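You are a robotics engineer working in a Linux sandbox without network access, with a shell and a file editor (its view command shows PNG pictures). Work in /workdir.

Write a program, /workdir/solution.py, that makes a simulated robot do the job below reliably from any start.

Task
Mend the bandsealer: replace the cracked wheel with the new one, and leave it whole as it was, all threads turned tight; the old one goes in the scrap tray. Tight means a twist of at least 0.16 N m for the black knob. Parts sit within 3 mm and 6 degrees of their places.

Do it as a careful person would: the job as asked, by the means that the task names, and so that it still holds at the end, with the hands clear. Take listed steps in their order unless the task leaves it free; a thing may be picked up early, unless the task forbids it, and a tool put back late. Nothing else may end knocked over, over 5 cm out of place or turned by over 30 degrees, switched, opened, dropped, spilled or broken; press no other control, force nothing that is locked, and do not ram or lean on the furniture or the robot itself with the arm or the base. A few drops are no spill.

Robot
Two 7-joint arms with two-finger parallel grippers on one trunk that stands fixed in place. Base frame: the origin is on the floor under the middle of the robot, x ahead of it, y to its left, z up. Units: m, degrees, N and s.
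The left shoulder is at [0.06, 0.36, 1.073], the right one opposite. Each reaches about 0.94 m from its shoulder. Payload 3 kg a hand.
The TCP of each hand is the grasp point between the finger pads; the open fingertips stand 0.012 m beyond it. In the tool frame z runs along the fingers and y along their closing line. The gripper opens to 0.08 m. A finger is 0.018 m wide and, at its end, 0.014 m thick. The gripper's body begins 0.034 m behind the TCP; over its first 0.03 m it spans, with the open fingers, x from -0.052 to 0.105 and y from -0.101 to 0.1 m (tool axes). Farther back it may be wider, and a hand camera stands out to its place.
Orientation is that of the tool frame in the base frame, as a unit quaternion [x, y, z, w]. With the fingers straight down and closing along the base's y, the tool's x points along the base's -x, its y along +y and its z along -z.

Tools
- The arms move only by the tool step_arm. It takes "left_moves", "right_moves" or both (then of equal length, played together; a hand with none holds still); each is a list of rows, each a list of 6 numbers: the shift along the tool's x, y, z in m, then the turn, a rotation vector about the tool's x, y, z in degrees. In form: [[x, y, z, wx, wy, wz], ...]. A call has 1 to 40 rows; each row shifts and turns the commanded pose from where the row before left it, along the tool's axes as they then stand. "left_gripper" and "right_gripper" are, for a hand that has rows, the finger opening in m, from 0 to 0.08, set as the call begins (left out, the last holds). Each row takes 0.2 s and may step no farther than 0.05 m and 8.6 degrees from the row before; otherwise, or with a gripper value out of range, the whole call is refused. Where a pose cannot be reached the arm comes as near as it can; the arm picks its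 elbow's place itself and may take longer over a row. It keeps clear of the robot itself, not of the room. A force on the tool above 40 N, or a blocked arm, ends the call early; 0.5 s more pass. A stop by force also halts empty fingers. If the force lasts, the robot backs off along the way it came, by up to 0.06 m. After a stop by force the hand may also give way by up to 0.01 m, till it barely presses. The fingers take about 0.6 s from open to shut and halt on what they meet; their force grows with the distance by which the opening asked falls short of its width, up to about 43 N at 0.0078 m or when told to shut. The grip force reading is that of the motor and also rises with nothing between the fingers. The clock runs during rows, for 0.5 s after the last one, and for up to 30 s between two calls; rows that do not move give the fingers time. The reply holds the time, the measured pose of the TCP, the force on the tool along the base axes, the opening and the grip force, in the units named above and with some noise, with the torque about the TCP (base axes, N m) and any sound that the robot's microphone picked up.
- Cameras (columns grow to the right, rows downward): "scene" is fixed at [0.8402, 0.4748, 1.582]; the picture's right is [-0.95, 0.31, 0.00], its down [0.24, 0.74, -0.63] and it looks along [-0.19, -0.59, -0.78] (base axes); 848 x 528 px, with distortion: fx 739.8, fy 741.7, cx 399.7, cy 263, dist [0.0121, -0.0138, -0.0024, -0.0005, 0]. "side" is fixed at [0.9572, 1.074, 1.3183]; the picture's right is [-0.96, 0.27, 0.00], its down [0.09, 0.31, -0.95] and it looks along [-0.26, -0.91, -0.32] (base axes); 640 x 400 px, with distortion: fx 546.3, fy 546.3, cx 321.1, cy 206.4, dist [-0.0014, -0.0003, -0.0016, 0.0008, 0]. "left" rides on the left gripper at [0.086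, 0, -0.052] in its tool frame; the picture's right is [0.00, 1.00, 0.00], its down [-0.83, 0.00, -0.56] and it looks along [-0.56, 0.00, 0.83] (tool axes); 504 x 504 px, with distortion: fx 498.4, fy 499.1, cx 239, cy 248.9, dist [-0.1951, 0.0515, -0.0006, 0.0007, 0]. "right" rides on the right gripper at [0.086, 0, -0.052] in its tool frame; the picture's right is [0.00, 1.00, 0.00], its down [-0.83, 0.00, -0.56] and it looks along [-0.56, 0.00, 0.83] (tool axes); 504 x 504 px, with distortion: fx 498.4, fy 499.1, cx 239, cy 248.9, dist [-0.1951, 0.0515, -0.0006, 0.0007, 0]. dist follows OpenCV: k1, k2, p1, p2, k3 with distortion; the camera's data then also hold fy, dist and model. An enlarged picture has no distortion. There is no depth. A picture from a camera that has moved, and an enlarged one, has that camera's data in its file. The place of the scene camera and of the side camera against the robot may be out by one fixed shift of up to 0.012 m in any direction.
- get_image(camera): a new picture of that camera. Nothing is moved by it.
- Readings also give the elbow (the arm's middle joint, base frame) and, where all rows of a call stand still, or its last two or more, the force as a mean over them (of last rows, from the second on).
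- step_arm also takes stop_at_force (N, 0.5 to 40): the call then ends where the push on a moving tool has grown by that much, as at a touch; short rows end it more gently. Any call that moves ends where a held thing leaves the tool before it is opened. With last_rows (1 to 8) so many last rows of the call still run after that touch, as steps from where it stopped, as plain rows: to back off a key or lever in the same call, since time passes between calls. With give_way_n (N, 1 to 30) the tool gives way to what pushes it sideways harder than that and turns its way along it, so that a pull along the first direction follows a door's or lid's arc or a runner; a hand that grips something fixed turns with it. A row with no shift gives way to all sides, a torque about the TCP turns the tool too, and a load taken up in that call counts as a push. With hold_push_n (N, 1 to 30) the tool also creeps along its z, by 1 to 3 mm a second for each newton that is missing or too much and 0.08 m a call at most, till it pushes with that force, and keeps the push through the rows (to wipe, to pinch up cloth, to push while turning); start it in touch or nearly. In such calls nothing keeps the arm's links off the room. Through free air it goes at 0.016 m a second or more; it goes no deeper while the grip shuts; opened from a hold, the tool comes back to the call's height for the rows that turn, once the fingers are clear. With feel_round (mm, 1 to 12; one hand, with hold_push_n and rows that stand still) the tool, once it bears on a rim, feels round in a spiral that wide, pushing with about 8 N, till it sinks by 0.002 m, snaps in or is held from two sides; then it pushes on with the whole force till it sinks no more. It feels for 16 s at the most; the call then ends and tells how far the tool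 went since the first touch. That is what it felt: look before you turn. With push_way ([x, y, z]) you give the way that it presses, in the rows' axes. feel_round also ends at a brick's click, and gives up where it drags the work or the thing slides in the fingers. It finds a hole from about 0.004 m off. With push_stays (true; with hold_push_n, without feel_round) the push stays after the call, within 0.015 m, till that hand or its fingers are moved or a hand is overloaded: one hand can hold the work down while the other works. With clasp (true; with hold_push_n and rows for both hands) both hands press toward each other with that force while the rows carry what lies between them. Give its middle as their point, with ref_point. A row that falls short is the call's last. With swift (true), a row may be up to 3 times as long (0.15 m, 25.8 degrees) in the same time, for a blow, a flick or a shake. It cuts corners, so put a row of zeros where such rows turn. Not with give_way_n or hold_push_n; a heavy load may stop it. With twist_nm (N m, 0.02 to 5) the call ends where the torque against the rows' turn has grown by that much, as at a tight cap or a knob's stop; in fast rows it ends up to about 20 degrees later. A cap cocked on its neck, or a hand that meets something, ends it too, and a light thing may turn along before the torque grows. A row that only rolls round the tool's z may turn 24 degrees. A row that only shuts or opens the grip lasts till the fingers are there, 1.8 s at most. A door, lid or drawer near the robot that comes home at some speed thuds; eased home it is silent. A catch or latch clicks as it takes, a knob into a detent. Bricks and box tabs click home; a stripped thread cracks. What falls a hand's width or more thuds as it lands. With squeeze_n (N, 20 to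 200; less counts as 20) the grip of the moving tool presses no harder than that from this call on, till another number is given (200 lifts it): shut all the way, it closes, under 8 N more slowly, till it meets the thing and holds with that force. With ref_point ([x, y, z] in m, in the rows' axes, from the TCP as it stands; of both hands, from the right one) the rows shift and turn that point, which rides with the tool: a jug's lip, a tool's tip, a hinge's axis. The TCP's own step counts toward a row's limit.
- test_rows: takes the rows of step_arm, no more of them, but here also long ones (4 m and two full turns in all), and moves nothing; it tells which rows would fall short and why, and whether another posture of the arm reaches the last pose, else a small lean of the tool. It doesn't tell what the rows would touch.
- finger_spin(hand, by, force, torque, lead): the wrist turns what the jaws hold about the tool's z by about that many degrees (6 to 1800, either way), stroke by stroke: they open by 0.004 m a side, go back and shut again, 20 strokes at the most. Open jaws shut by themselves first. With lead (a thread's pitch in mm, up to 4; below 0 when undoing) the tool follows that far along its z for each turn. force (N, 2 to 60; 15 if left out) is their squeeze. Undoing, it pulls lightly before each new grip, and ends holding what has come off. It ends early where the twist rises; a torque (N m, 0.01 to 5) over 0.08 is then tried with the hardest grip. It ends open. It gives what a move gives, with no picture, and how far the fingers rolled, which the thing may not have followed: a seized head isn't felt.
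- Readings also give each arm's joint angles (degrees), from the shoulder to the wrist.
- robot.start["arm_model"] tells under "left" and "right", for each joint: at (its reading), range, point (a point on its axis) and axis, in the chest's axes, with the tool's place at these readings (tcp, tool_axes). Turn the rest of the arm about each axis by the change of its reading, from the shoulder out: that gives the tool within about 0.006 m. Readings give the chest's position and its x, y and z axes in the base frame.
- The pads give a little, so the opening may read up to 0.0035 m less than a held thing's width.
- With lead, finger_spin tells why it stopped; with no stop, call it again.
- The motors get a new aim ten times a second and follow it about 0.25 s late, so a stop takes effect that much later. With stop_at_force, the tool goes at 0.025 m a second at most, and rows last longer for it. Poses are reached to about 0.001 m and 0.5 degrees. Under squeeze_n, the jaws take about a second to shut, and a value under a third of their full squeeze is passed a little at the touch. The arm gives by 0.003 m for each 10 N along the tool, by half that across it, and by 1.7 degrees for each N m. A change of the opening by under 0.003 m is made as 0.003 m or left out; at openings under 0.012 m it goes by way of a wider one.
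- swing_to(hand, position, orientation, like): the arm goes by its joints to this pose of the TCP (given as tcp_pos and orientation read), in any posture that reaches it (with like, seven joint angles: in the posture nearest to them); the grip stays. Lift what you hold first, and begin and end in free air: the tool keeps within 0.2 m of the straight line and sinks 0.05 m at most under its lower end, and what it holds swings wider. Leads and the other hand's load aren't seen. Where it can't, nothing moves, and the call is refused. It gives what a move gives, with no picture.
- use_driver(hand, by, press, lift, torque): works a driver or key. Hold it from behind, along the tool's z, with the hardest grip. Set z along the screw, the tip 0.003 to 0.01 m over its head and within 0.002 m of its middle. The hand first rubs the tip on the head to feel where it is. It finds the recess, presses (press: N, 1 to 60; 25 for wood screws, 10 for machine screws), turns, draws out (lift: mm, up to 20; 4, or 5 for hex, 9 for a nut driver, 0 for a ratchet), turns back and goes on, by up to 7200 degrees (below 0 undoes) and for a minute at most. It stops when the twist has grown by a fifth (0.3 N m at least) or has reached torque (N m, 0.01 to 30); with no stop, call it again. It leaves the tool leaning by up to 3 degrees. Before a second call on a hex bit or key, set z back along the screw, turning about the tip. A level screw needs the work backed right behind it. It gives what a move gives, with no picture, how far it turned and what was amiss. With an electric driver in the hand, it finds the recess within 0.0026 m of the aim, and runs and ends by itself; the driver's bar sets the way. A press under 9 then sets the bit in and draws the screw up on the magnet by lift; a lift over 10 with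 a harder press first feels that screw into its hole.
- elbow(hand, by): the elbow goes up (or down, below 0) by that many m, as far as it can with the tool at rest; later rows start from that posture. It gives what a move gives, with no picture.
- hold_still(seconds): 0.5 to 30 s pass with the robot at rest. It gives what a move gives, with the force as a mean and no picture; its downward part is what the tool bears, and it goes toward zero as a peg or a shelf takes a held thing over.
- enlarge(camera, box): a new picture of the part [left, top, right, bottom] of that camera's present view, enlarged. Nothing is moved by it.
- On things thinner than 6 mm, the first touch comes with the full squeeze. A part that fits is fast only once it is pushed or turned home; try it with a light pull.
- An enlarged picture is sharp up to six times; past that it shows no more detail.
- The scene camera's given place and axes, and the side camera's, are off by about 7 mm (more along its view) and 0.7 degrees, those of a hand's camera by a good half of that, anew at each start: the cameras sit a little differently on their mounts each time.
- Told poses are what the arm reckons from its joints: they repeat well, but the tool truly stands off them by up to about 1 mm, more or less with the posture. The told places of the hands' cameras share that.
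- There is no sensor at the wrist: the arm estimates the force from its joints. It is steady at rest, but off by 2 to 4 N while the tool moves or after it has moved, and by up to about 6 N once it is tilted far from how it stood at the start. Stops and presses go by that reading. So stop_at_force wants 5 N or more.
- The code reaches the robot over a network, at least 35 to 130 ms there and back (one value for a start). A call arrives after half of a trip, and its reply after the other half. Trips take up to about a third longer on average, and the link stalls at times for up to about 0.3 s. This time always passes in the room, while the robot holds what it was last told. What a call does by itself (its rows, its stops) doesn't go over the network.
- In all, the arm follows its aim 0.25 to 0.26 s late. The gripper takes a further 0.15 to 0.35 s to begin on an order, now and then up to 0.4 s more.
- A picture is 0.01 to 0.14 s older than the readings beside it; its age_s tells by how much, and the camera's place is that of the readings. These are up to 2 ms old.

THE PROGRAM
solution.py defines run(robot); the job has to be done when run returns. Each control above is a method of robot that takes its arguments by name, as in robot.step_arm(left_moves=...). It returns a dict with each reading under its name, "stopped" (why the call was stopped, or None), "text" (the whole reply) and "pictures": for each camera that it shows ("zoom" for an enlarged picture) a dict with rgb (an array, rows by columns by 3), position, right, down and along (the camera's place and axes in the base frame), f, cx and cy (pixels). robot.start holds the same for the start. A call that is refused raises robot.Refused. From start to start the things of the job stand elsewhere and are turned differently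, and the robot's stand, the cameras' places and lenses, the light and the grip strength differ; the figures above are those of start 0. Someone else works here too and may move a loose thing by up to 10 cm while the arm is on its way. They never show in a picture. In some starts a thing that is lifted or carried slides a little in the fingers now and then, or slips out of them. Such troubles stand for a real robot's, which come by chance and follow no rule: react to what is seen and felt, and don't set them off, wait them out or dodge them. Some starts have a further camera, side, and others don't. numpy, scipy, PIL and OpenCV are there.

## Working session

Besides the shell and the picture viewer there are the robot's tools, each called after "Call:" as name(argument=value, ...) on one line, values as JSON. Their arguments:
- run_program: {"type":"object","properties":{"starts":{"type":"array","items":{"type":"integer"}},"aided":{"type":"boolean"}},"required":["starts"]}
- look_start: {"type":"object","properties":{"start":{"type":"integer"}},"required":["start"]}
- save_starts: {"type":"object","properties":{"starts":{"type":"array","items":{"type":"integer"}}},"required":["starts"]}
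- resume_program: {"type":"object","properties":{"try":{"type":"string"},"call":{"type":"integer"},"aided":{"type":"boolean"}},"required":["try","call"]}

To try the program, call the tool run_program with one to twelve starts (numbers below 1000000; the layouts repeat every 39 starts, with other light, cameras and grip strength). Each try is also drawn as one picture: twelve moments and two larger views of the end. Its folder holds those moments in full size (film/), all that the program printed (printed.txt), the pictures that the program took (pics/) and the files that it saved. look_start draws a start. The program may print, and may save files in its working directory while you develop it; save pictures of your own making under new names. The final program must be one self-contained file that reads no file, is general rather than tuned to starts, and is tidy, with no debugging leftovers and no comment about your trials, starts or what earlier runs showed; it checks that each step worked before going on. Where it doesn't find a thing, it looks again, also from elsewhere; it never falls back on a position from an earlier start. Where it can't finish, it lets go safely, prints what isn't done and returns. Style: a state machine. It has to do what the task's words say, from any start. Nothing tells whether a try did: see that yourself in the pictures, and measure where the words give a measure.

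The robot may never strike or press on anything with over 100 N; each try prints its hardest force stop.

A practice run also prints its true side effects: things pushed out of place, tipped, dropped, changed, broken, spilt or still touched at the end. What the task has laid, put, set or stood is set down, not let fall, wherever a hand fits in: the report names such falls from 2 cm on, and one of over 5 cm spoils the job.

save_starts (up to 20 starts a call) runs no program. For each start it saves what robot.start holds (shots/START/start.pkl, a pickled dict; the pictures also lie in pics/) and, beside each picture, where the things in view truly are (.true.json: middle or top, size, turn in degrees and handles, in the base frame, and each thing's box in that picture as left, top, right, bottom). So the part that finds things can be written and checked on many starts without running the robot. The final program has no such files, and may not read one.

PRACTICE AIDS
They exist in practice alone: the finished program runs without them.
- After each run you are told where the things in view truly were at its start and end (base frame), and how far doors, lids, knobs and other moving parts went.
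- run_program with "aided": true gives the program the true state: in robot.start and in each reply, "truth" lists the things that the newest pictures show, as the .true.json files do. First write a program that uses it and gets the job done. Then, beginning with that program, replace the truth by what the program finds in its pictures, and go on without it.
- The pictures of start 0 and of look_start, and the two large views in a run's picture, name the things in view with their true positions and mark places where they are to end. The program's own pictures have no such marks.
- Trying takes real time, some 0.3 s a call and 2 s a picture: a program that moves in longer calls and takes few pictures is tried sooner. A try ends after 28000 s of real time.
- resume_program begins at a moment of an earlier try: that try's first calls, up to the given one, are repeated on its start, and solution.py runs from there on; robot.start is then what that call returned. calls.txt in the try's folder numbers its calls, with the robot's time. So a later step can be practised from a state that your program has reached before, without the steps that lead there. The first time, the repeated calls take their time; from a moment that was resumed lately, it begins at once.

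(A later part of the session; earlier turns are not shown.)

```bash
cd /workdir && grep -E -A1 "^(17[6-9]|18[0-9]|19[0-4]|25[1-4]) " runs/028_start255/log.txt | sed 's/E \[[^]]*\]//; s/ush_way=\[[^]]*\]//' | grep -v "^--" | cut -c1-420; grep -c "l_round" runs/02[2-8]*/log.txt | grep -v ":0"
```

```text
176 step r 6 t 457.6 [0.5608, -0.1709, 0.8803] yaw -58.8 lean 0.4 F [1.4, 1.3, -0.5] Mz 0.17 w 0.0511 q7 84.7   
177 get_image right
   measure new wheel share 0.89 d 0.10 moved [-0.4, 0.6, -4.4, -0.1, 1.1, -2.5] tilt 1.2 err [-0.5, -0.5, -0.8] yaw 0.5 truetilt 0
178 step r 2 t 459.6 [0.561, -0.1711, 0.8898] yaw -58.7 lean 0.3 F [2.0, 1.7, -0.1] Mz 0.11 w 0.0511 q7 84.1   
179 step r 2 t 460.6 [0.5599, -0.1712, 0.8912] yaw -56.8 lean 0.4 F [0.4, 3.0, -0.6] Mz -0.01 w 0.0511 q7 82.2   
180 step r 2 t 461.6 [0.56, -0.1714, 0.8859] yaw -56.9 lean 0.3 F [0.1, 2.5, 0.4] Mz 0.05 w 0.0511 q7 82.4   
181 get_image right
   measure new wheel share 0.87 d 0.10 moved [0.0, 0.0, -0.0, -0.1, 1.1, 0.0] tilt 1.0 err [-0.3, -0.0, -0.2] yaw 0.5 truetilt 0
182 step r 4 t_force=8.0 t 463.8 [0.56, -0.1715, 0.878] yaw -56.5 lean 0.4 F [-0.1, 2.1, 1.4] Mz 0.06 w 0.0511 q7 82.4   
183 step r 6 t_force=8.0 t 465.6 [0.5593, -0.1713, 0.8652] yaw -56.5 lean 0.4 F [-0.1, 1.5, 1.9] Mz 0.13 w 0.0511 q7 83.0   
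184 step r 2 t_force=8.0 t 466.6 [0.5609, -0.1712, 0.865] yaw -56.9 lean 0.7 F [-0.4, 1.0, 1.7] Mz -0.05 w 0.0509 q7 82.9   
185 step r 2 t_force=8.0 t 467.6 [0.56, -0.1719, 0.8654] yaw -56.5 lean 0.4 F [0.1, 1.5, 0.8] Mz -0.08 w 0.0509 q7 82.9   
186 step r 17 t_force=8.0 t 471.1 [0.5601, -0.1717, 0.8436] yaw -56.5 lean 0.4 F [-0.7, 0.5, 2.6] Mz 0.01 w 0.0509 q7 84.0  stopped in row 15 (right hand): the force on the tool changed by as much as was asked; the commanded pose now lies on the row's line, as far along as the tool got 
187 step r 2 _push_n=12 l_round=3  t 477.2 [0.5599, -0.1708, 0.8436] yaw -56.9 lean 0.2 F [0.2, -0.5, 1.6] Mz 0.09 w 0.0509 q7 84.9  stopped in row 2 (right hand): it sank and bears again, or is held from two sides; the commanded pose is now the measured one ['the right tool went since the first touch: [-0.0002, 0.0007, 0.0001]']
!! setback the new wheel does not go down over the shaft
188 step r 10 t_force=25.0 t 479.8 [0.5603, -0.1699, 0.8827] yaw -56.9 lean 0.2 F [-0.4, 1.5, -1.3] Mz -0.19 w 0.0509 q7 83.0   
189 get_image right
   measure new wheel share 0.84 d 0.10 moved [-0.1, 0.0, -5.9, 0.1, 0.5, -0.7] tilt 0.1 err [0.0, 0.2, -0.3] yaw 0.8 truetilt 0
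190 step r 2 t 482.0 [0.56, -0.17, 0.8928] yaw -56.9 lean 0.2 F [1.0, 2.7, -1.1] Mz -0.08 w 0.0509 q7 82.5   
191 step r 9 t 484.4 [0.4067, -0.2642, 1.0786] yaw -59.5 lean 17.9 F [0.1, 2.6, -0.6] Mz 0.11 w 0.0509 q7 56.8   
192 step r 2 t 485.4 [0.3897, -0.2753, 1.0992] yaw -60.0 lean 20.1 F [1.3, 1.4, -1.2] Mz -0.03 w 0.0509 q7 56.2   
193 get_image right
   tray 0.92 (array([ 0.369, -0.239]), 159) ([0.367, -0.239, 0.755], 160.0)
194 step r 9 t 489.7 [0.5228, -0.2791, 0.918] yaw -50.1 lean 10.0 F [-1.4, 2.0, 1.1] Mz 0.18 w 0.0336 q7 49.6  stopped in row 9 (right hand): the held thing left the tool; the commanded pose is now the measured one 
!! setback the new wheel slipped out of the fingers
251 step r 5 t_force=8.0 t 584.6 [0.5599, -0.1709, 0.8699] yaw -49.6 lean 0.4 F [-0.1, 2.3, 2.6] Mz 0.01 w 0.0293 q7 75.0   
252 step r 2 t_force=8.0 t 585.6 [0.5599, -0.1709, 0.8699] yaw -49.7 lean 0.4 F [-0.2, 2.2, 2.6] Mz 0.01 w 0.0293 q7 75.0   
253 step r 7 t_force=8.0 t 587.4 [0.5612, -0.1714, 0.8665] yaw -49.7 lean 0.6 F [0.3, 1.2, 2.8] Mz 0.07 w 0.0293 q7 75.4  stopped in row 6 (right hand): the force on the tool changed by as much as was asked; the commanded pose now lies on the row's line, as far along as the tool got 
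254 step r 2 _push_n=12 l_round=3  t 594.5 [0.5594, -0.1705, 0.8616] yaw -49.6 lean 0.5 F [1.0, 2.4, 2.5] Mz -0.03 w 0.0293 q7 75.5  stopped in row 2 (right hand): it sank and bears again, or is held from two sides; the commanded pose is now the measured one ['the right tool went since the first touch: [-0.0016, 0.001, -0.0049]']
255 fing r 0 by=360 force=25 lead=1.25 torque=0.35 t 623.0 [0.5596, -0.1707, 0.8601] yaw -49.7 lean 0.5 F [-0.1, 0.8, 1.8] Mz -0.03 w 0.0454 q7 72.3   ['fingers rolled: 360.0', 'strokes: 3']
runs/022_start203/log.txt:1
runs/022_start207/log.txt:1
runs/022_start208/log.txt:1
runs/023_start217/log.txt:1
runs/024_start221/log.txt:1
runs/024_start225/log.txt:1
runs/024_start244/log.txt:1
runs/024_start260/log.txt:1
runs/025_start228/log.txt:1
runs/025_start235/log.txt:1
runs/025_start239/log.txt:1
runs/027_start236/log.txt:1
runs/027_start250/log.txt:1
runs/028_start254/log.txt:1
runs/028_start255/log.txt:2
runs/028_start256/log.txt:1
runs/028_start257/log.txt:2
```

```bash
cd /workdir; ls; cat build.sh; grep -n "def slip_over" -A75 src/g_job.py src/f_job.py | head -150
```

```text
__pycache__
build.sh
cal1.py
cal2.py
cal2t.py
cal3.py
cal4.py
col.py
d26.npy
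d26t.npy
dev.py
e1.py
e2.py
e3.py
e4.py
e5.py
e6.py
e7.py
ed.py
final.py
geo.py
lg.sh
lib0.py
lq.sh
m.py
mon.sh
mon.txt
mont.py
o0
o1
p26.pkl
per.py
per_old.py
pics
r0.pkl
r1.pkl
runs
s.py
shots
solution.py
src
src_v1
src_v2
src_v3
src_v4
src_v5
start0
summ.py
t1.py
t10.py
t11.py
t12.py
t13.py
t14.py
t15.py
t16.py
t17.py
t18.py
t18b.py
t19.py
t2.py
t20.py
t21.py
t22.py
t23.py
t24.py
t25.py
t26.py
t27.py
t28.py
t29.py
t3.py
t30.py
t31.py
t32.py
t33.py
t34.py
t35.py
t36.py
t37.py
t38.py
t39.py
t4.py
t40.py
t41.py
t42.py
t43.py
t5.py
t6.py
t7.py
t8.py
t9.py
tab.py
v
cd /workdir
cat src/a_head.py src/b_view.py src/c_fit.py src/d_hand.py src/e_room.py src/f_job.py src/g_job.py > final.py
cp final.py per.py
if [ "$1" = final ]; then cp final.py solution.py; elif [ "$1" = fault ]; then cat final.py src/z_debug.py src/z_fault.py > solution.py; else cat final.py src/z_debug.py > solution.py; fi
python3 -m py_compile solution.py; wc -l final.py
src/f_job.py:427:    def slip_over(self, goal, mouth):
src/f_job.py-428-        """Lower the held part over the stud to a pose; the close fit begins at the height mouth above that."""
src/f_job.py-429-        hand = self.hand
src/f_job.py-430-        tool = goal @ inverse(hand.held)
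src/f_job.py-431-        clear = self.sealer[2, 3] + STUD_TOP - goal[2, 3] + hand.part.height + 0.004
src/f_job.py-432-        for height in sorted({clear, mouth + 0.004}, reverse=True):
src/f_job.py-433-            hand.go(raised(tool, height), 0.003, TOUCH)
src/f_job.py-434-            hand.settle(raised(tool, height), 0.0005)
src/f_job.py-435-        hand.move(raised(tool, -0.002), 0.002, TOUCH)
src/f_job.py-436-        if hand.tool[2, 3] > tool[2, 3] + 0.003:
src/f_job.py-437-            down = (hand.tool[:3, :3].T @ -UP).tolist()
src/f_job.py-438-            hand.step([STILL] * 2, hold_push_n=12, feel_round=3, push_way=down)
src/f_job.py-439-        if hand.tool[2, 3] > tool[2, 3] + 0.003:
src/f_job.py-440-            raise Setback(f"the {hand.part.name} does not go down over the shaft")
src/f_job.py-441-
src/f_job.py-442-    def release(self):
src/f_job.py-443-        """Open the fingers, draw back and look where the part stands."""
src/f_job.py-444-        hand, part = self.hand, self.hand.part
src/f_job.py-445-        part.pose, part.set_down, hand.part = part.flat(hand.tool @ hand.held), True, None
src/f_job.py-446-        hand.open(2 * part.radius + LEAVE_PLAY)
src/f_job.py-447-        hand.go(backed(hand.tool), 0.015)
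src/f_job.py-448-        self.refine(part)
```

```bash
cd /workdir; cat src/g_job.py
```

```text
# ---------------------------------------------------------------------------------------- the job

class State(Enum):
    SURVEY = "look over the bench"
    UNSCREW = "unscrew the knob"
    PARK_KNOB = "put the knob aside"
    PULL_OLD = "pull the cracked wheel off"
    SCRAP_OLD = "put the cracked wheel in the scrap tray"
    FIT_NEW = "put the new wheel on the shaft"
    START_KNOB = "start the knob on its thread"
    TIGHTEN = "turn the knob tight"
    CHECK = "check the work"
    RECOVER = "draw back, look around and free the hand"
    GIVE_UP = "let go safely"
    END = "end"


STEPS = list(State)[:list(State).index(State.RECOVER)]


class Job(Worker):
    """Each state is the method of the same name, which gives the next state or raises a Setback."""

    def __init__(self, robot):
        super().__init__(robot)
        self.state = self.step = State.SURVEY  # step: the one of the STEPS that is being worked on
        self.visits = Counter()
        self.shaft = None  # the pose of a seated wheel, as the fitter's camera saw the cracked one
        self.seat = None  # the height of the tight knob, as it saw that

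    def run(self):
        while self.state is not State.END:
            if self.state in STEPS:
                self.step = self.state
                self.visits[self.step] += 1
                if self.visits[self.step] > TRIES:
                    self.state = State.GIVE_UP
            try:
                self.state = getattr(self, self.state.name.lower())()
            except (Setback, self.robot.Refused) as setback:
                print(f"Could not {self.state.value}: {setback}.")
                self.state = {State.RECOVER: self.step, State.GIVE_UP: State.END}.get(self.state, State.RECOVER)

    def survey(self):
        """Find all that the job needs before anything is taken apart."""
        for hand in self.hands:
            self.hand = hand
            self.park()
        self.find_sealer()
        self.fitter = self.handiest(self.sealer[:3, 3])
        self.use(self.fitter)
        self.scan(self.overlook(apply(self.sealer, [0, 0.12, DECK_Z])))
        self.travel(self.over_shaft(0.11))
        if not self.measure_sealer(self.hand.view(), self.sealer):
            raise Setback("the sealer could not be measured")
        self.find(self.new)
        self.scan(self.find_tray())
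        return State.UNSCREW

    def unscrew(self):
        if self.on_shaft(self.find(self.knob)):
            self.look_at_knob()
            self.seat = self.seat or self.knob.pose[2, 3]
            self.take_knob_off()
        return State.PARK_KNOB

    def park_knob(self):
        if not self.hand.part and self.on_shaft(self.find(self.knob)):
            return State.UNSCREW
        berth = Berth([self.sealer @ pose(KNOB_REST + KNOB_H * UP)])
        self.take(self.knob, berth)
        self.put(self.carry(berth, 0.04))
        if apart(self.find(self.knob), berth.places[0])[0] > 0.012:
            raise Setback("it does not stand where it was put")
        return State.PULL_OLD

    def pull_old(self):
        if self.shaft is None:
            self.reach_for(self.old, self.tray_berth())
            self.shaft = self.old.pose
            self.lift(self.old)
        return State.SCRAP_OLD

    def scrap_old(self):
        """A wheel that has fallen into the tray is taken up and set down, too, unless that proves impossible."""
        unsettled = not self.old.set_down and self.visits[self.step] < TRIES
        if self.hand.part or unsettled or not self.in_tray(self.find(self.old)):
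            self.take(self.old, self.tray_berth())
            self.put(self.carry_to_tray())
        if not self.in_tray(self.find(self.old)):
            raise Setback("it lies outside the tray")
        return State.FIT_NEW

    def fit_new(self):
        if not self.seated(self.find(self.new)):
            berth = Berth([self.shaft], 90, lean=SHAFT_LEAN)
            self.take(self.new, berth)
            self.slip_over(self.carry(berth, WHEEL_H + STUD_TOP + 0.012), WHEEL_H)
            self.release()
        if not self.seated(self.find(self.new)):
            raise Setback("it does not sit on its seat")
        return State.START_KNOB

    def start_knob(self):
        if self.hand.part or not self.on_shaft(self.find(self.knob)):
            berth = Berth([raised(self.shaft, KNOB_H + THREAD_LENGTH)], lean=4)
            self.take(self.knob, berth)
            self.slip_over(self.carry(berth, 0.02), STUD_TOP - THREAD_LENGTH)
            self.knob.pose, self.hand.part = levelled(self.hand.tool @ self.hand.held), None
            self.spin(360, torque=TIGHT)
        return State.TIGHTEN

    def tighten(self):
        if not self.on_shaft(self.find(self.knob)):
            return State.START_KNOB
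        self.look_at_knob()
        for _ in range(7):
            before = self.knob.pose[2, 3]
            self.reach_knob()
            tight = "torque asked" in self.spin(720, torque=TIGHT)
            self.look_at_knob()
            seated, stalled = self.knob.pose[2, 3] < self.seat + 0.0015, self.knob.pose[2, 3] > before - 0.0008
            if seated and tight:
                return State.CHECK
            if seated and stalled:
                break
            if tight or stalled:
                print("The knob has not taken its thread; it is started anew.")
                self.take_knob_off()
                return State.START_KNOB
        raise Setback("it does not come tight")

    def check(self):
        """The wheel and the knob were measured on the shaft; the scrap is looked at once more."""
        self.refine(self.old, self.find_tray())
        if not self.in_tray(self.find(self.old)):
            return State.SCRAP_OLD
        self.park()
        print("The new wheel is on, the knob is tight, and the cracked wheel lies in the scrap tray.")
        return State.END

    def recover(self):
        hand = self.hand
        if not hand.part:
            hand.open(min(hand.opening + 0.004, 0.08))
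        if hand.tool[2, 3] < self.bench + LOW:
            hand.move(raised(hand.tool, 0.04), 0.005, PULL)
        if hand.part:
            self.gauge()
        self.review(hand.tool)
        if hand.part:
            self.map_room()
            self.put(self.carry(Berth(self.rests(hand.part)), 0.04))
        return self.step

    def give_up(self):
        print("Not done: " + "; ".join(step.value for step in STEPS[STEPS.index(self.step):]) + ".")
        if self.hand.part:
            self.hand.move(raised(self.hand.tool, self.bench - self.hand.tool[2, 3]), 0.004, TOUCH)
            self.release()
        self.park()
        return State.END

    # The knob on its stud.

    def look_at_knob(self):
        """Measure the knob from just above it."""
        self.use(self.fitter)
        self.hand.open(2 * KNOB_R + TAKE_PLAY)
        self.travel(self.over_shaft(self.knob.pose[2, 3] - self.sealer[2, 3] + 0.035))
        self.refine(self.knob)
        if self.knob.pose is None or not self.on_shaft(self.knob.pose):
            raise Setback("the knob is not on its stud")

    def reach_knob(self):
        self.hand.go(pose(self.knob.pose[:3, 3] - self.knob.depth * UP, self.over_shaft(0)[:3, :3]), 0.005, TOUCH)

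    def take_knob_off(self):
        for _ in range(6):
            self.reach_knob()
            self.spin(-720)
            if self.hand.opening < 2 * KNOB_R + 0.003:
                self.lift(self.knob)
                return
            self.look_at_knob()
        raise Setback("the knob does not come off its thread")

    def spin(self, by, **options):
        """Turn the knob along its thread. Gives the reason why that ended early, if it did."""
        hand, before = self.hand, self.hand.tool
        reply = hand.call("finger_spin", hand=hand.name, by=by, force=25, lead=np.sign(by) * THREAD_PITCH, **options)
        self.knob.pose = pose(hand.tool[:3, 3] - before[:3, 3]) @ self.knob.pose
        return reply["stopped"] or ""

    # The wheels' places.

    def seated(self, place):
        return apart(place, self.shaft)[0] < 0.003

    def in_tray(self, place):
        x, y, z = apply(inverse(self.tray), self.old.middle(place))
        return (np.abs([x, y]) < TRAY_HALF - WHEEL_H / 2).all() and z < TRAY_H + 0.005

    def tray_berth(self):
        spots = ((0, 0), (0, 0.012), (0, -0.012), (0.008, 0), (-0.008, 0))
        return Berth([self.tray @ pose([x, y, TRAY_WALL + WHEEL_H]) for x, y in spots])

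    def carry_to_tray(self):
        """Bring the held wheel over the tray, following the tray if it has been moved."""
        for _ in range(4):
            goal, expected = self.carry(self.tray_berth(), 0.1), self.tray
            seen = spot_tray(self.hand.view(), Plan(expected[:2, 3], 0.2), self.bench)
            if not seen:
                self.find_tray()
                continue
            self.tray = seen[0][1]
            if apart(self.tray, expected)[0] < 0.008 and abs(wrap(yaw_of(inverse(expected) @ self.tray), 180)) < 10:
                return goal
        raise Setback("the tray does not stay in one place")


def run(robot):
    Job(robot).run()
```

```bash
cd /workdir; cat src/f_job.py
```

```text
# ---------------------------------------------------------------------------- looking and handling

@dataclass
class Berth:
    """Where a part may be taken or left: at one of some places, turned by any multiple of step."""
    places: list
    step: int = 10
    play: float = LEAVE_PLAY
    lean: float = None  # given for the shaft, where only the fitter works and leans by this at most

    @property
    def tips(self):
        return TIPS if self.lean is None else TIPS[:1]


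class Worker:
    """Knows where things are, and can look for, take and put down the loose parts."""

    def __init__(self, robot):
        readings = dict(robot.start)
        self.robot, self.room = robot, Room()
        self.hands = [Hand(robot, name, readings) for name in ("left", "right")]
        self.hand = self.fitter = self.hands[0]  # the hand in use, and the one that works at the shaft
        self.sealer = self.tray = None
        self.knob = Part("knob", "dark", knob_outline, KNOB_R, KNOB_H, 45, False, 0.003)
        self.old = Part("cracked wheel", "brown", wheel_outline, WHEEL_R, WHEEL_H, 90, False, 0.002)
        self.new = Part("new wheel", "red", wheel_outline, WHEEL_R, WHEEL_H, 90, True, 0.002)

    @property
    def bench(self):
        return USUAL_BENCH if self.sealer is None else self.sealer[2, 3] + BENCH_Z

    def on_shaft(self, place):
        return sideways(place, self.sealer) < 0.006 and tilt_of(place) < 15

    def over_shaft(self, height):
        """The tool upright on the shaft's axis, with its camera on the side away from the drive wheel."""
        return self.sealer @ tool_pose(height * UP, 90)

    def handiest(self, point):
        return min(self.hands, key=lambda hand: abs(np.linalg.norm(point[:2] - hand.shoulder[:2]) - 0.52))

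    def placed_parts(self):
        """The parts that are not in the hand and whose places are known."""
        parts = (self.knob, self.old, self.new)
        return [part for part in parts if part is not self.hand.part and part.pose is not None]

    def map_room(self, without=None):
        self.room.update(self.sealer, self.tray, [part for part in self.placed_parts() if part is not without])

    # Getting about.

    def use(self, hand):
        """Work with this hand from now on; the other one waits at its own side."""
        if hand is not self.hand:
            self.park()
            self.hand = hand

    def park(self):
        self.travel(tool_pose(self.hand.shoulder + [0.3, 0.1 * np.sign(self.hand.shoulder[1]), 0.08], 0))

    def travel(self, goal):
        """Go to a pose in free air, rising on the way as far as the things in between require."""
        for corner in [goal] if self.sealer is None else self.way_to(goal):
            distance, angle = apart(self.hand.tool, corner)
            if distance > 0.002 or angle > 1:
                self.hand.go(corner)

    def way_to(self, goal):
        hand, start = self.hand, self.hand.tool
        self.map_room()
        lowest = max(min(start[2, 3], goal[2, 3]), self.bench + CRUISE * (sideways(start, goal) > 0.03))
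        for height in np.arange(lowest, max(lowest, self.bench + HIGH) + 0.06, 0.01):
            first, last = (raised(end, max(height - end[2, 3], 0)) for end in (start, goal))
            if self.room.clearance(hand, raised(hand.path(first, last, 0.01), -0.008), hand.skin).min() > 0.012:
                return first, last, goal
        raise Setback("there is no clear way")

    # Looking.

    def overlook(self, point, attempt=0, height=HIGH):
        """A picture of a place from above, past any held part; further attempts look from other sides."""
        hand = self.hand
        tools = np.array([tool_pose([0, 0, 0], yaw, lean) for yaw in YAWS for lean in range(-20, 31, 10)])
        cameras = tools @ hand.mount
        sights = cameras[:, :3, :3] @ [0, -0.2 if hand.part else 0, 1]
        length = (self.bench + height + cameras[:, 2, 3] - point[2]) / -sights[:, 2]
        tools[:, :3, 3] = point - length[:, None] * sights - cameras[:, :3, 3]
        side = np.degrees(np.arctan2(*(point[:2] - FRONT)[::-1])) + (0, 50, -50)[attempt % 3]
        cost = hand.strain(tools) + (wrap(yaw_of(tools) - side) / 40) ** 2 + (lean_of(cameras) / 45) ** 4
        cost += (np.linalg.norm(tools[:, :2, 3] - FRONT, axis=1) / 0.3) ** 4
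        if self.sealer is not None:
            self.map_room()
            cost += 30 * self.room.hidden(tools @ hand.mount, point, 0.035)
            cost[self.room.clearance(hand, tools, hand.skin) < 0.05] = np.inf
        if np.isfinite(cost.min()):
            if not hand.part:
                hand.open(0.05)
            self.travel(tools[cost.argmin()])
        return hand.view()

    def scan(self, view, loose=()):
        """Map what a view shows, with two more pictures from close by. Loose parts at these points are left out."""
        views, inward = [view], self.hand.shoulder - view.tool[:3, 3]
        for axis in unit(view.tool[:3, :2].T * [1, 1, 0]):
            self.hand.move(pose(np.copysign(0.04, axis @ inward) * axis) @ view.tool)
            views.append(self.hand.view())
        self.room.add(stereo_points(views), loose)

    def leads(self, last, spot):
        """Places worth a look: the last known one, what the fixed cameras suggest, the whole bench."""
        if last is not None:
            yield np.append(last[:2], self.bench)
        middle = FRONT + [0.2, 0] if self.sealer is None else self.sealer[:2, 3]
        cameras = [name for name in ("scene", "side") if name in self.robot.start["pictures"]]
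        views = [View(self.robot.get_image(camera=name)["pictures"][name]) for name in cameras]
        spots = [item for view in views for item in spot(view, Plan(middle, 0.6, 0.003))]
        for _, place in sorted(spots, key=lambda item: -item[0])[:4]:
            yield place[:3, 3]
        for x, y in ((0, 0), (0, 0.25), (0, -0.25), (0.22, 0.12), (0.22, -0.12), (-0.22, 0.12), (-0.22, -0.12)):
            yield np.append(middle + [x, y], self.bench)

    def find_sealer(self):
        for attempt, point in enumerate(self.leads(None, spot_sealer)):
            self.use(self.handiest(point))
            view = self.overlook(point, attempt)
            if any(self.measure_sealer(view, guess) for _, guess in spot_sealer(view, Plan(point, 0.3))):
                return
        raise Setback("the sealer is not to be seen")

    def measure_sealer(self, view, guess):
        """Tells whether a view shows the sealer near a guess, and notes its pose if so."""
        found, share = fit_outline(view, guess, sealer_outline, [0.01] * 3 + [0.3, 0.3, 5],
                                   (0.008, 0.005, 0.003, 0.001, 0.0005, 0.0005))
        if share < 0.55 or not self.hand.calibrated:
            return False
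        self.sealer = levelled(found)
        self.old.pose, self.knob.pose = self.sealer, raised(self.sealer, KNOB_H)
        return True

    def find_tray(self):
        spot = partial(spot_tray, bench=self.bench, least=0.2)
        for attempt, point in enumerate(self.leads(None if self.tray is None else self.tray[:3, 3], spot)):
            view = self.overlook(point, attempt)
            seen = spot_tray(view, Plan(point, 0.3), self.bench)
            if seen:
                self.tray = seen[0][1]
                return view
        raise Setback("the scrap tray is not to be seen")

    def supported(self, part, place, margin):
        """Whether there is anything for a part to rest on at a pose: the bench, the tray or the sealer."""
        x, y, _ = apply(inverse(self.sealer), part.middle(place))
        height = part.underside(place) - self.sealer[2, 3]
        by_tray = self.tray is not None and apart(self.tray, place)[0] < 0.1
        on_sealer = beside_deck(x, y) < margin / 2 and DECK_Z - margin < height < STUD_TOP + margin
        return on_sealer or beside_deck(x, y) > 0 and -margin < height - BENCH_Z < margin + TRAY_H * by_tray

    def spots(self, part, view, plan):
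        """Candidates (score, pose) for a part: lone patches of its colour and size, on the bench or the sealer."""
        found = []
        for floor in self.sealer[2, 3] + np.array([BENCH_Z, DECK_Z, 0.004]):
            patch = view.read(view.colours[part.colour], plan.at(floor + part.height / 2))
            score = plan.ring_mean(patch, 0, part.radius) - plan.ring_mean(patch, 1.4 * part.radius, 1.9 * part.radius)
            found += [(value, pose(point)) for value, point in plan.peaks(score, floor + part.height, 0.3, 8)]
        return sorted((item for item in found if self.supported(part, item[1], 0.02)), key=lambda item: -item[0])

    def identify(self, part, view, guesses):
        """Fits (pose, rating) of a part, standing or toppled, near any of some guesses; the best first."""
        def sound(fits):
            return [(found, rating) for found, rating in fits if self.supported(part, found, 0.015)]

        fits = sound(part.measure(view, guess) for guess in guesses[:6])
        if all(rating < GOOD for _, rating in fits):
            fits += sound(part.measure(view, guess, part.toppled(guess)) for guess in guesses[:3])
        return sorted(fits, key=lambda fit: -fit[1])

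    def detect(self, part, view, plan):
        return self.identify(part, view, [place for _, place in self.spots(part, view, plan)])

    def find(self, part):
        """Where a part is. If that is not known, search from high up and then look closer."""
        if part.pose is not None:
            return part.pose
        for attempt, point in enumerate(self.leads(part.last, partial(self.spots, part))):
            view, tried = self.overlook(point, attempt), []
            candidates = [place for place, rating in self.detect(part, view, Plan(point, 0.3)) if rating > FAINT]
            if candidates:
                self.scan(view, [part.middle(place) for place in candidates])
                self.map_room()
            for place in candidates:
                if all(apart(place, other)[0] > 0.03 for other in tried) and len(tried) < 3:
                    tried.append(place)
                    if self.room.hidden(view.camera, place[:3, 3], 0.01) < 0.6 and self.confirm(part, place):
                        return part.pose
        raise Setback(f"the {part.name} is not to be seen")

    def confirm(self, part, place):
        """Tells whether a closer look, too, shows a part at a pose. A faint fit will do if it agrees closely."""
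        view = self.overlook(part.middle(place), height=LOW)
        for found, rating in self.identify(part, view, [place])[:1]:
            distance = np.linalg.norm(part.middle(found) - part.middle(place))
            if distance < 0.025 and rating > (FAINT if distance < 0.008 else FAIR):
                part.note(found)
                self.scan(view, [part.middle(found)])
        return part.pose is not None

    def refine(self, part, view=None):
        """Measure a part from close by. Tells whether it is about where it was thought to be."""
        def credit(fit):
            return fit[1] * (2 if part.stayed(expected, fit[0]) else apart(expected, fit[0])[0] < 0.04)

        view, expected = view or self.hand.view(), part.pose
        best = part.measure(view, expected)
        if credit(best) < GOOD:
            best = max([best, *self.detect(part, view, Plan(expected[:2, 3], 0.05))], key=credit)
        if credit(best) < FAIR:
            part.lose(expected)
            return False
        part.note(best[0])
        return part.stayed(expected, part.pose)

    def review(self, place):
        """Look whether the loose things round a place are still where they were."""
        if self.tray is not None and sideways(self.tray, place) < 0.22:
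            self.find_tray()
        for part in self.placed_parts():
            if sideways(part.pose, place) < 0.2 and not self.on_shaft(part.pose):
                self.refine(part, self.overlook(part.middle(part.pose), height=LOW))
                self.find(part)

    # Choosing grips.

    def costs(self, hand, part, berth, tools):
        """What it costs a hand to serve a berth with each of these tool poses."""
        cost = self.room.cost(hand, tools, hand_skin(2 * part.radius, berth.play))
        if berth.lean is None:
            return cost
        turned = wrap(yaw_of(tools) - yaw_of(self.over_shaft(0)))
        allowed = (hand is self.fitter) & (abs(turned) < 50) & (lean_of(tools) < berth.lean)
        return np.where(allowed, cost + (turned / 45) ** 2, np.inf)

    def grip_costs(self, hand, part, berth, rows=PLAIN_ROWS, tips=(0,)):
        """The cost of each grip on a part at a berth."""
        tools = np.array([backed(place, part.depth) @ GRIPS[rows] for place in berth.places])
        costs = [self.costs(hand, part, berth, part.tipped(tools, tip)) + (tip / 15) ** 2 for tip in tips]
        costs = np.min(costs, (0, 1))
        return np.min([np.roll(costs, shift, 1) for shift in range(0, len(YAWS), berth.step // YAWS.step)], 0)

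    def rests(self, part):
        """Free places to leave a part for a while."""
        places = [self.sealer @ pose(foot + part.height * UP) for foot in RESTS]
        return [place for place in places if self.room.gap(apply(raised(place, 0.012), part.foot)).min() > 0.003]

    def plan(self, part, berth):
        """The hand and tool pose to take a part to a berth, and the resting place on the way if one is needed."""
        def taking(hand, place, rows=PLAIN_ROWS):
            here = Berth([place], 360, TAKE_PLAY, SHAFT_LEAN if self.on_shaft(place) else None)
            hovering = backed(backed(place, part.depth) @ GRIPS[rows]) @ hand.mount
            blind = 10 * self.room.hidden(hovering, part.middle(place), 0.8 * part.radius)
            return self.grip_costs(hand, part, here, rows) + GRIP_COSTS[rows] + blind + (hand is not self.hand)

        self.map_room(without=part)
        there = {hand: self.grip_costs(hand, part, berth) for hand in self.hands}
        options = [(taking(hand, part.pose) + there[hand], PLAIN_ROWS, hand, part.pose, None) for hand in self.hands]
        if min(option[0].min() for option in options) > 12:
            onwards = [(Berth([place], 90), min((taking(hand, place) + there[hand]).min() for hand in self.hands))
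                       for place in self.rests(part)]
            tips = TIPS if tilt_of(part.pose) > LEVEL else TIPS[:1]
            for hand, place in product(self.hands, [part.pose, part.pose @ part.flip][:1 + (tilt_of(part.pose) > 60)]):
                here = taking(hand, place, ALL_ROWS)
                rows = here.min(1).argsort()[:12]
                for rest, onward in onwards:
                    if np.isfinite(here.min() + onward):
                        costs = here[rows] + self.grip_costs(hand, part, rest, rows, tips) + 2 * onward + 3
                        options.append((costs, rows, hand, place, rest))
        costs, rows, hand, part.pose, rest = min(options, key=lambda option: option[0].min())
        if not np.isfinite(costs.min()):
            self.seek_access(part)
            raise Setback(f"the {part.name} cannot be reached")
        return hand, backed(part.pose, part.depth) @ GRIPS[rows].reshape(-1, 4, 4)[costs.argmin()], rest

    def seek_access(self, part):
        """For a part on which there is no grip: draw it clear if it lies on its rim, and map its place anew."""
        place, middle = part.pose, part.middle(part.pose)
        part.lose(place)
        if tilt_of(place) > 75:
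            self.draw_clear(part, middle, np.degrees(np.arctan2(place[1, 2], place[0, 2])))
        view = self.overlook(middle)
        self.room.forget(view, middle)
        self.scan(view, [middle])

    # Handling.

    def approach(self, hand, part, tool):
        """Bring the open fingers round a part. Tells whether it stayed in its place meanwhile."""
        offset = pose(tool[:3, 3] - part.pose[:3, 3], tool[:3, :3])
        self.use(hand)
        if not hand.calibrated:
            self.overlook(part.pose[:3, 3])
        hand.open(2 * part.radius + TAKE_PLAY)
        self.travel(backed(tool))
        if not self.refine(part):
            return False
        place, tool = part.pose, pose(part.pose[:3, 3]) @ offset
        hand.go(backed(tool, 0.035))
        hand.go(tool, 0.005, TOUCH)
        hand.settle(tool, 0.001)
        if self.refine(part):
            return True
        self.map_room(without=part)
        if self.room.hidden(tool @ hand.mount, part.middle(place), 0.8 * part.radius) > 0:
            part.pose = place
            return True
        hand.go(backed(tool))
        return False

    def lift(self, part):
        """Close the fingers on a part, and draw it up off the shaft and away from what stands close by."""
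        hand = self.hand
        hand.grip(0.0)
        if not -0.004 < hand.opening - 2 * part.radius < 0.0008:
            part.lose(part.pose)
            raise Setback(f"the fingers did not close on the {part.name} alone")
        hand.part, hand.held, part.set_down = part, inverse(hand.tool) @ part.pose, False
        stud = self.sealer[2, 3] + STUD_TOP - part.underside(part.pose)
        if not hand.move(raised(hand.tool, 0.012 + max(stud, 0) * self.on_shaft(part.pose)), 0.005, PULL):
            self.put(part.pose)
            raise Setback(f"the {part.name} is stuck")
        self.map_room()
        tools = np.array([pose(shift) @ hand.tool for shift in [(0, 0, 0), *circle(0.012, 0, 12)]])
        gaps = np.minimum(self.room.clearance(hand, tools, hand.skin), 0.012) * np.isfinite(hand.strain(tools))
        if gaps.argmax():
            hand.go(tools[gaps.argmax()], 0.004, TOUCH)

    def draw_clear(self, part, middle, axis):
        """Take a part that lies on its rim by its faces, and set it a little off what it has rolled against."""
        tools = np.array([backed(tool_pose(middle + height * part.radius * UP, axis + side, lean), PAD_MIDDLE)
                          for height in (0.5, 0.8) for side in (90, -90) for lean in range(-50, 51, 5)])
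        shifts = np.vstack([circle(distance, 0, 16) for distance in (0.02, 0.04)])
        floor = middle + shifts[:, None] + circle(0.8 * part.radius, -part.radius - 0.004, 8)
        shift = shifts[np.argmax(self.room.gap(middle + shifts) * (self.room.gap(floor).max(1) == 0))]
        skin = hand_skin(part.height, TAKE_PLAY)
        costs = {hand: self.room.cost(hand, tools, skin) + self.room.cost(hand, pose(shift) @ tools, skin)
                 for hand in self.hands}
        hand = min(costs, key=lambda hand: costs[hand].min())
        if np.isfinite(costs[hand].min()):
            tool = tools[costs[hand].argmin()]
            self.use(hand)
            hand.open(part.height + TAKE_PLAY)
            self.travel(backed(tool))
            hand.go(tool, 0.005, TOUCH)
            hand.grip(0.0)
            for corner in (0.004 * UP, shift + 0.004 * UP, shift):
                hand.move(pose(corner) @ tool, 0.004, TOUCH)
            hand.open(part.height + LEAVE_PLAY)
            hand.go(backed(hand.tool), 0.015)

    def reach_for(self, part, berth):
        """Get the open fingers round a part, in a grip fit for a berth. Gives the resting place, if one is needed."""
        for _ in range(4):
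            self.find(part)
            hand, tool, rest = self.plan(part, berth)
            if self.approach(hand, part, tool):
                return rest
        raise Setback(f"the {part.name} does not stay in one place")

    def take(self, part, berth):
        """End up holding a part in a grip fit for a berth, changing grip or hand at a resting place if need be."""
        if self.hand.part is part:
            return
        for _ in range(3):
            rest = self.reach_for(part, berth)
            self.lift(part)
            if rest is None:
                return
            self.put(self.carry(rest, 0.04))
        raise Setback(f"there is no good grip on the {part.name}")

    def gauge(self):
        """Measure how the part sits in the fingers, where it may slide or swing. Tells whether it is as thought."""
        hand, view = self.hand, self.hand.view()
        part, expected = hand.part, hand.tool @ hand.held
        found, rating = part.measure(view, expected, tilt=3.0)
        if rating < GOOD:
            swung = [hand.tool @ pose(np.zeros(3), turn("y", swing)) @ hand.held for swing in range(-75, 76, 10)]
            found, rating = part.measure(view, expected, swung)
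        if rating < FAINT:
            return True
        change = inverse(expected) @ found
        hand.held = hand.held @ (change if tilt_of(change) > 2.5 else levelled(change))
        return part.stayed(expected, found)

    def carry(self, berth, height):
        """Bring the held part to a height over a berth. Gives the pose at which it is to be left."""
        hand, part = self.hand, self.hand.part
        flat = np.array([place @ yawed(angle) for place in berth.places for angle in range(0, 360, berth.step)])
        self.map_room()
        for _ in range(3):
            tools = np.concatenate([part.tipped(flat @ inverse(hand.held), tip) for tip in berth.tips])
            cost = self.costs(hand, part, berth, tools) + np.repeat(berth.tips, len(flat)) ** 2 / 15 ** 2
            cost += (hand.turn_between(hand.tool, tools) / 200) ** 2
            cost += np.linalg.norm(tools[:, :3, 3] - hand.tool[:3, 3], axis=1) / 0.1
            if not np.isfinite(cost.min()):
                break
            goal = tools[cost.argmin()] @ hand.held
            self.travel(raised(tools[cost.argmin()], height))
            if self.gauge():
                return goal
        raise Setback(f"the {part.name} cannot be put down as it is held")

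    def put(self, goal):
        """Let the held part down to a pose, feeling for what is under it, and leave it there."""
        hand = self.hand
        tool = goal @ inverse(hand.held)
        if hand.tool[2, 3] > tool[2, 3] + 0.03:
            hand.go(raised(tool, 0.035))
            hand.move(raised(tool, 0.006), 0.005, TOUCH)
        if hand.tool[2, 3] > tool[2, 3] + 0.014:
            raise Setback(f"something is in the {hand.part.name}'s way")
        if hand.move(raised(tool, -0.015), 0.002, TOUCH):
            raise Setback(f"there is nothing under the {hand.part.name}")
        self.release()

    def slip_over(self, goal, mouth):
        """Lower the held part over the stud to a pose; the close fit begins at the height mouth above that."""
        hand = self.hand
        tool = goal @ inverse(hand.held)
        clear = self.sealer[2, 3] + STUD_TOP - goal[2, 3] + hand.part.height + 0.004
        for height in sorted({clear, mouth + 0.004}, reverse=True):
            hand.go(raised(tool, height), 0.003, TOUCH)
            hand.settle(raised(tool, height), 0.0005)
        hand.move(raised(tool, -0.002), 0.002, TOUCH)
        if hand.tool[2, 3] > tool[2, 3] + 0.003:
            down = (hand.tool[:3, :3].T @ -UP).tolist()
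            hand.step([STILL] * 2, hold_push_n=12, feel_round=3, push_way=down)
        if hand.tool[2, 3] > tool[2, 3] + 0.003:
            raise Setback(f"the {hand.part.name} does not go down over the shaft")

    def release(self):
        """Open the fingers, draw back and look where the part stands."""
        hand, part = self.hand, self.hand.part
        part.pose, part.set_down, hand.part = part.flat(hand.tool @ hand.held), True, None
        hand.open(2 * part.radius + LEAVE_PLAY)
        hand.go(backed(hand.tool), 0.015)
        self.refine(part)
```

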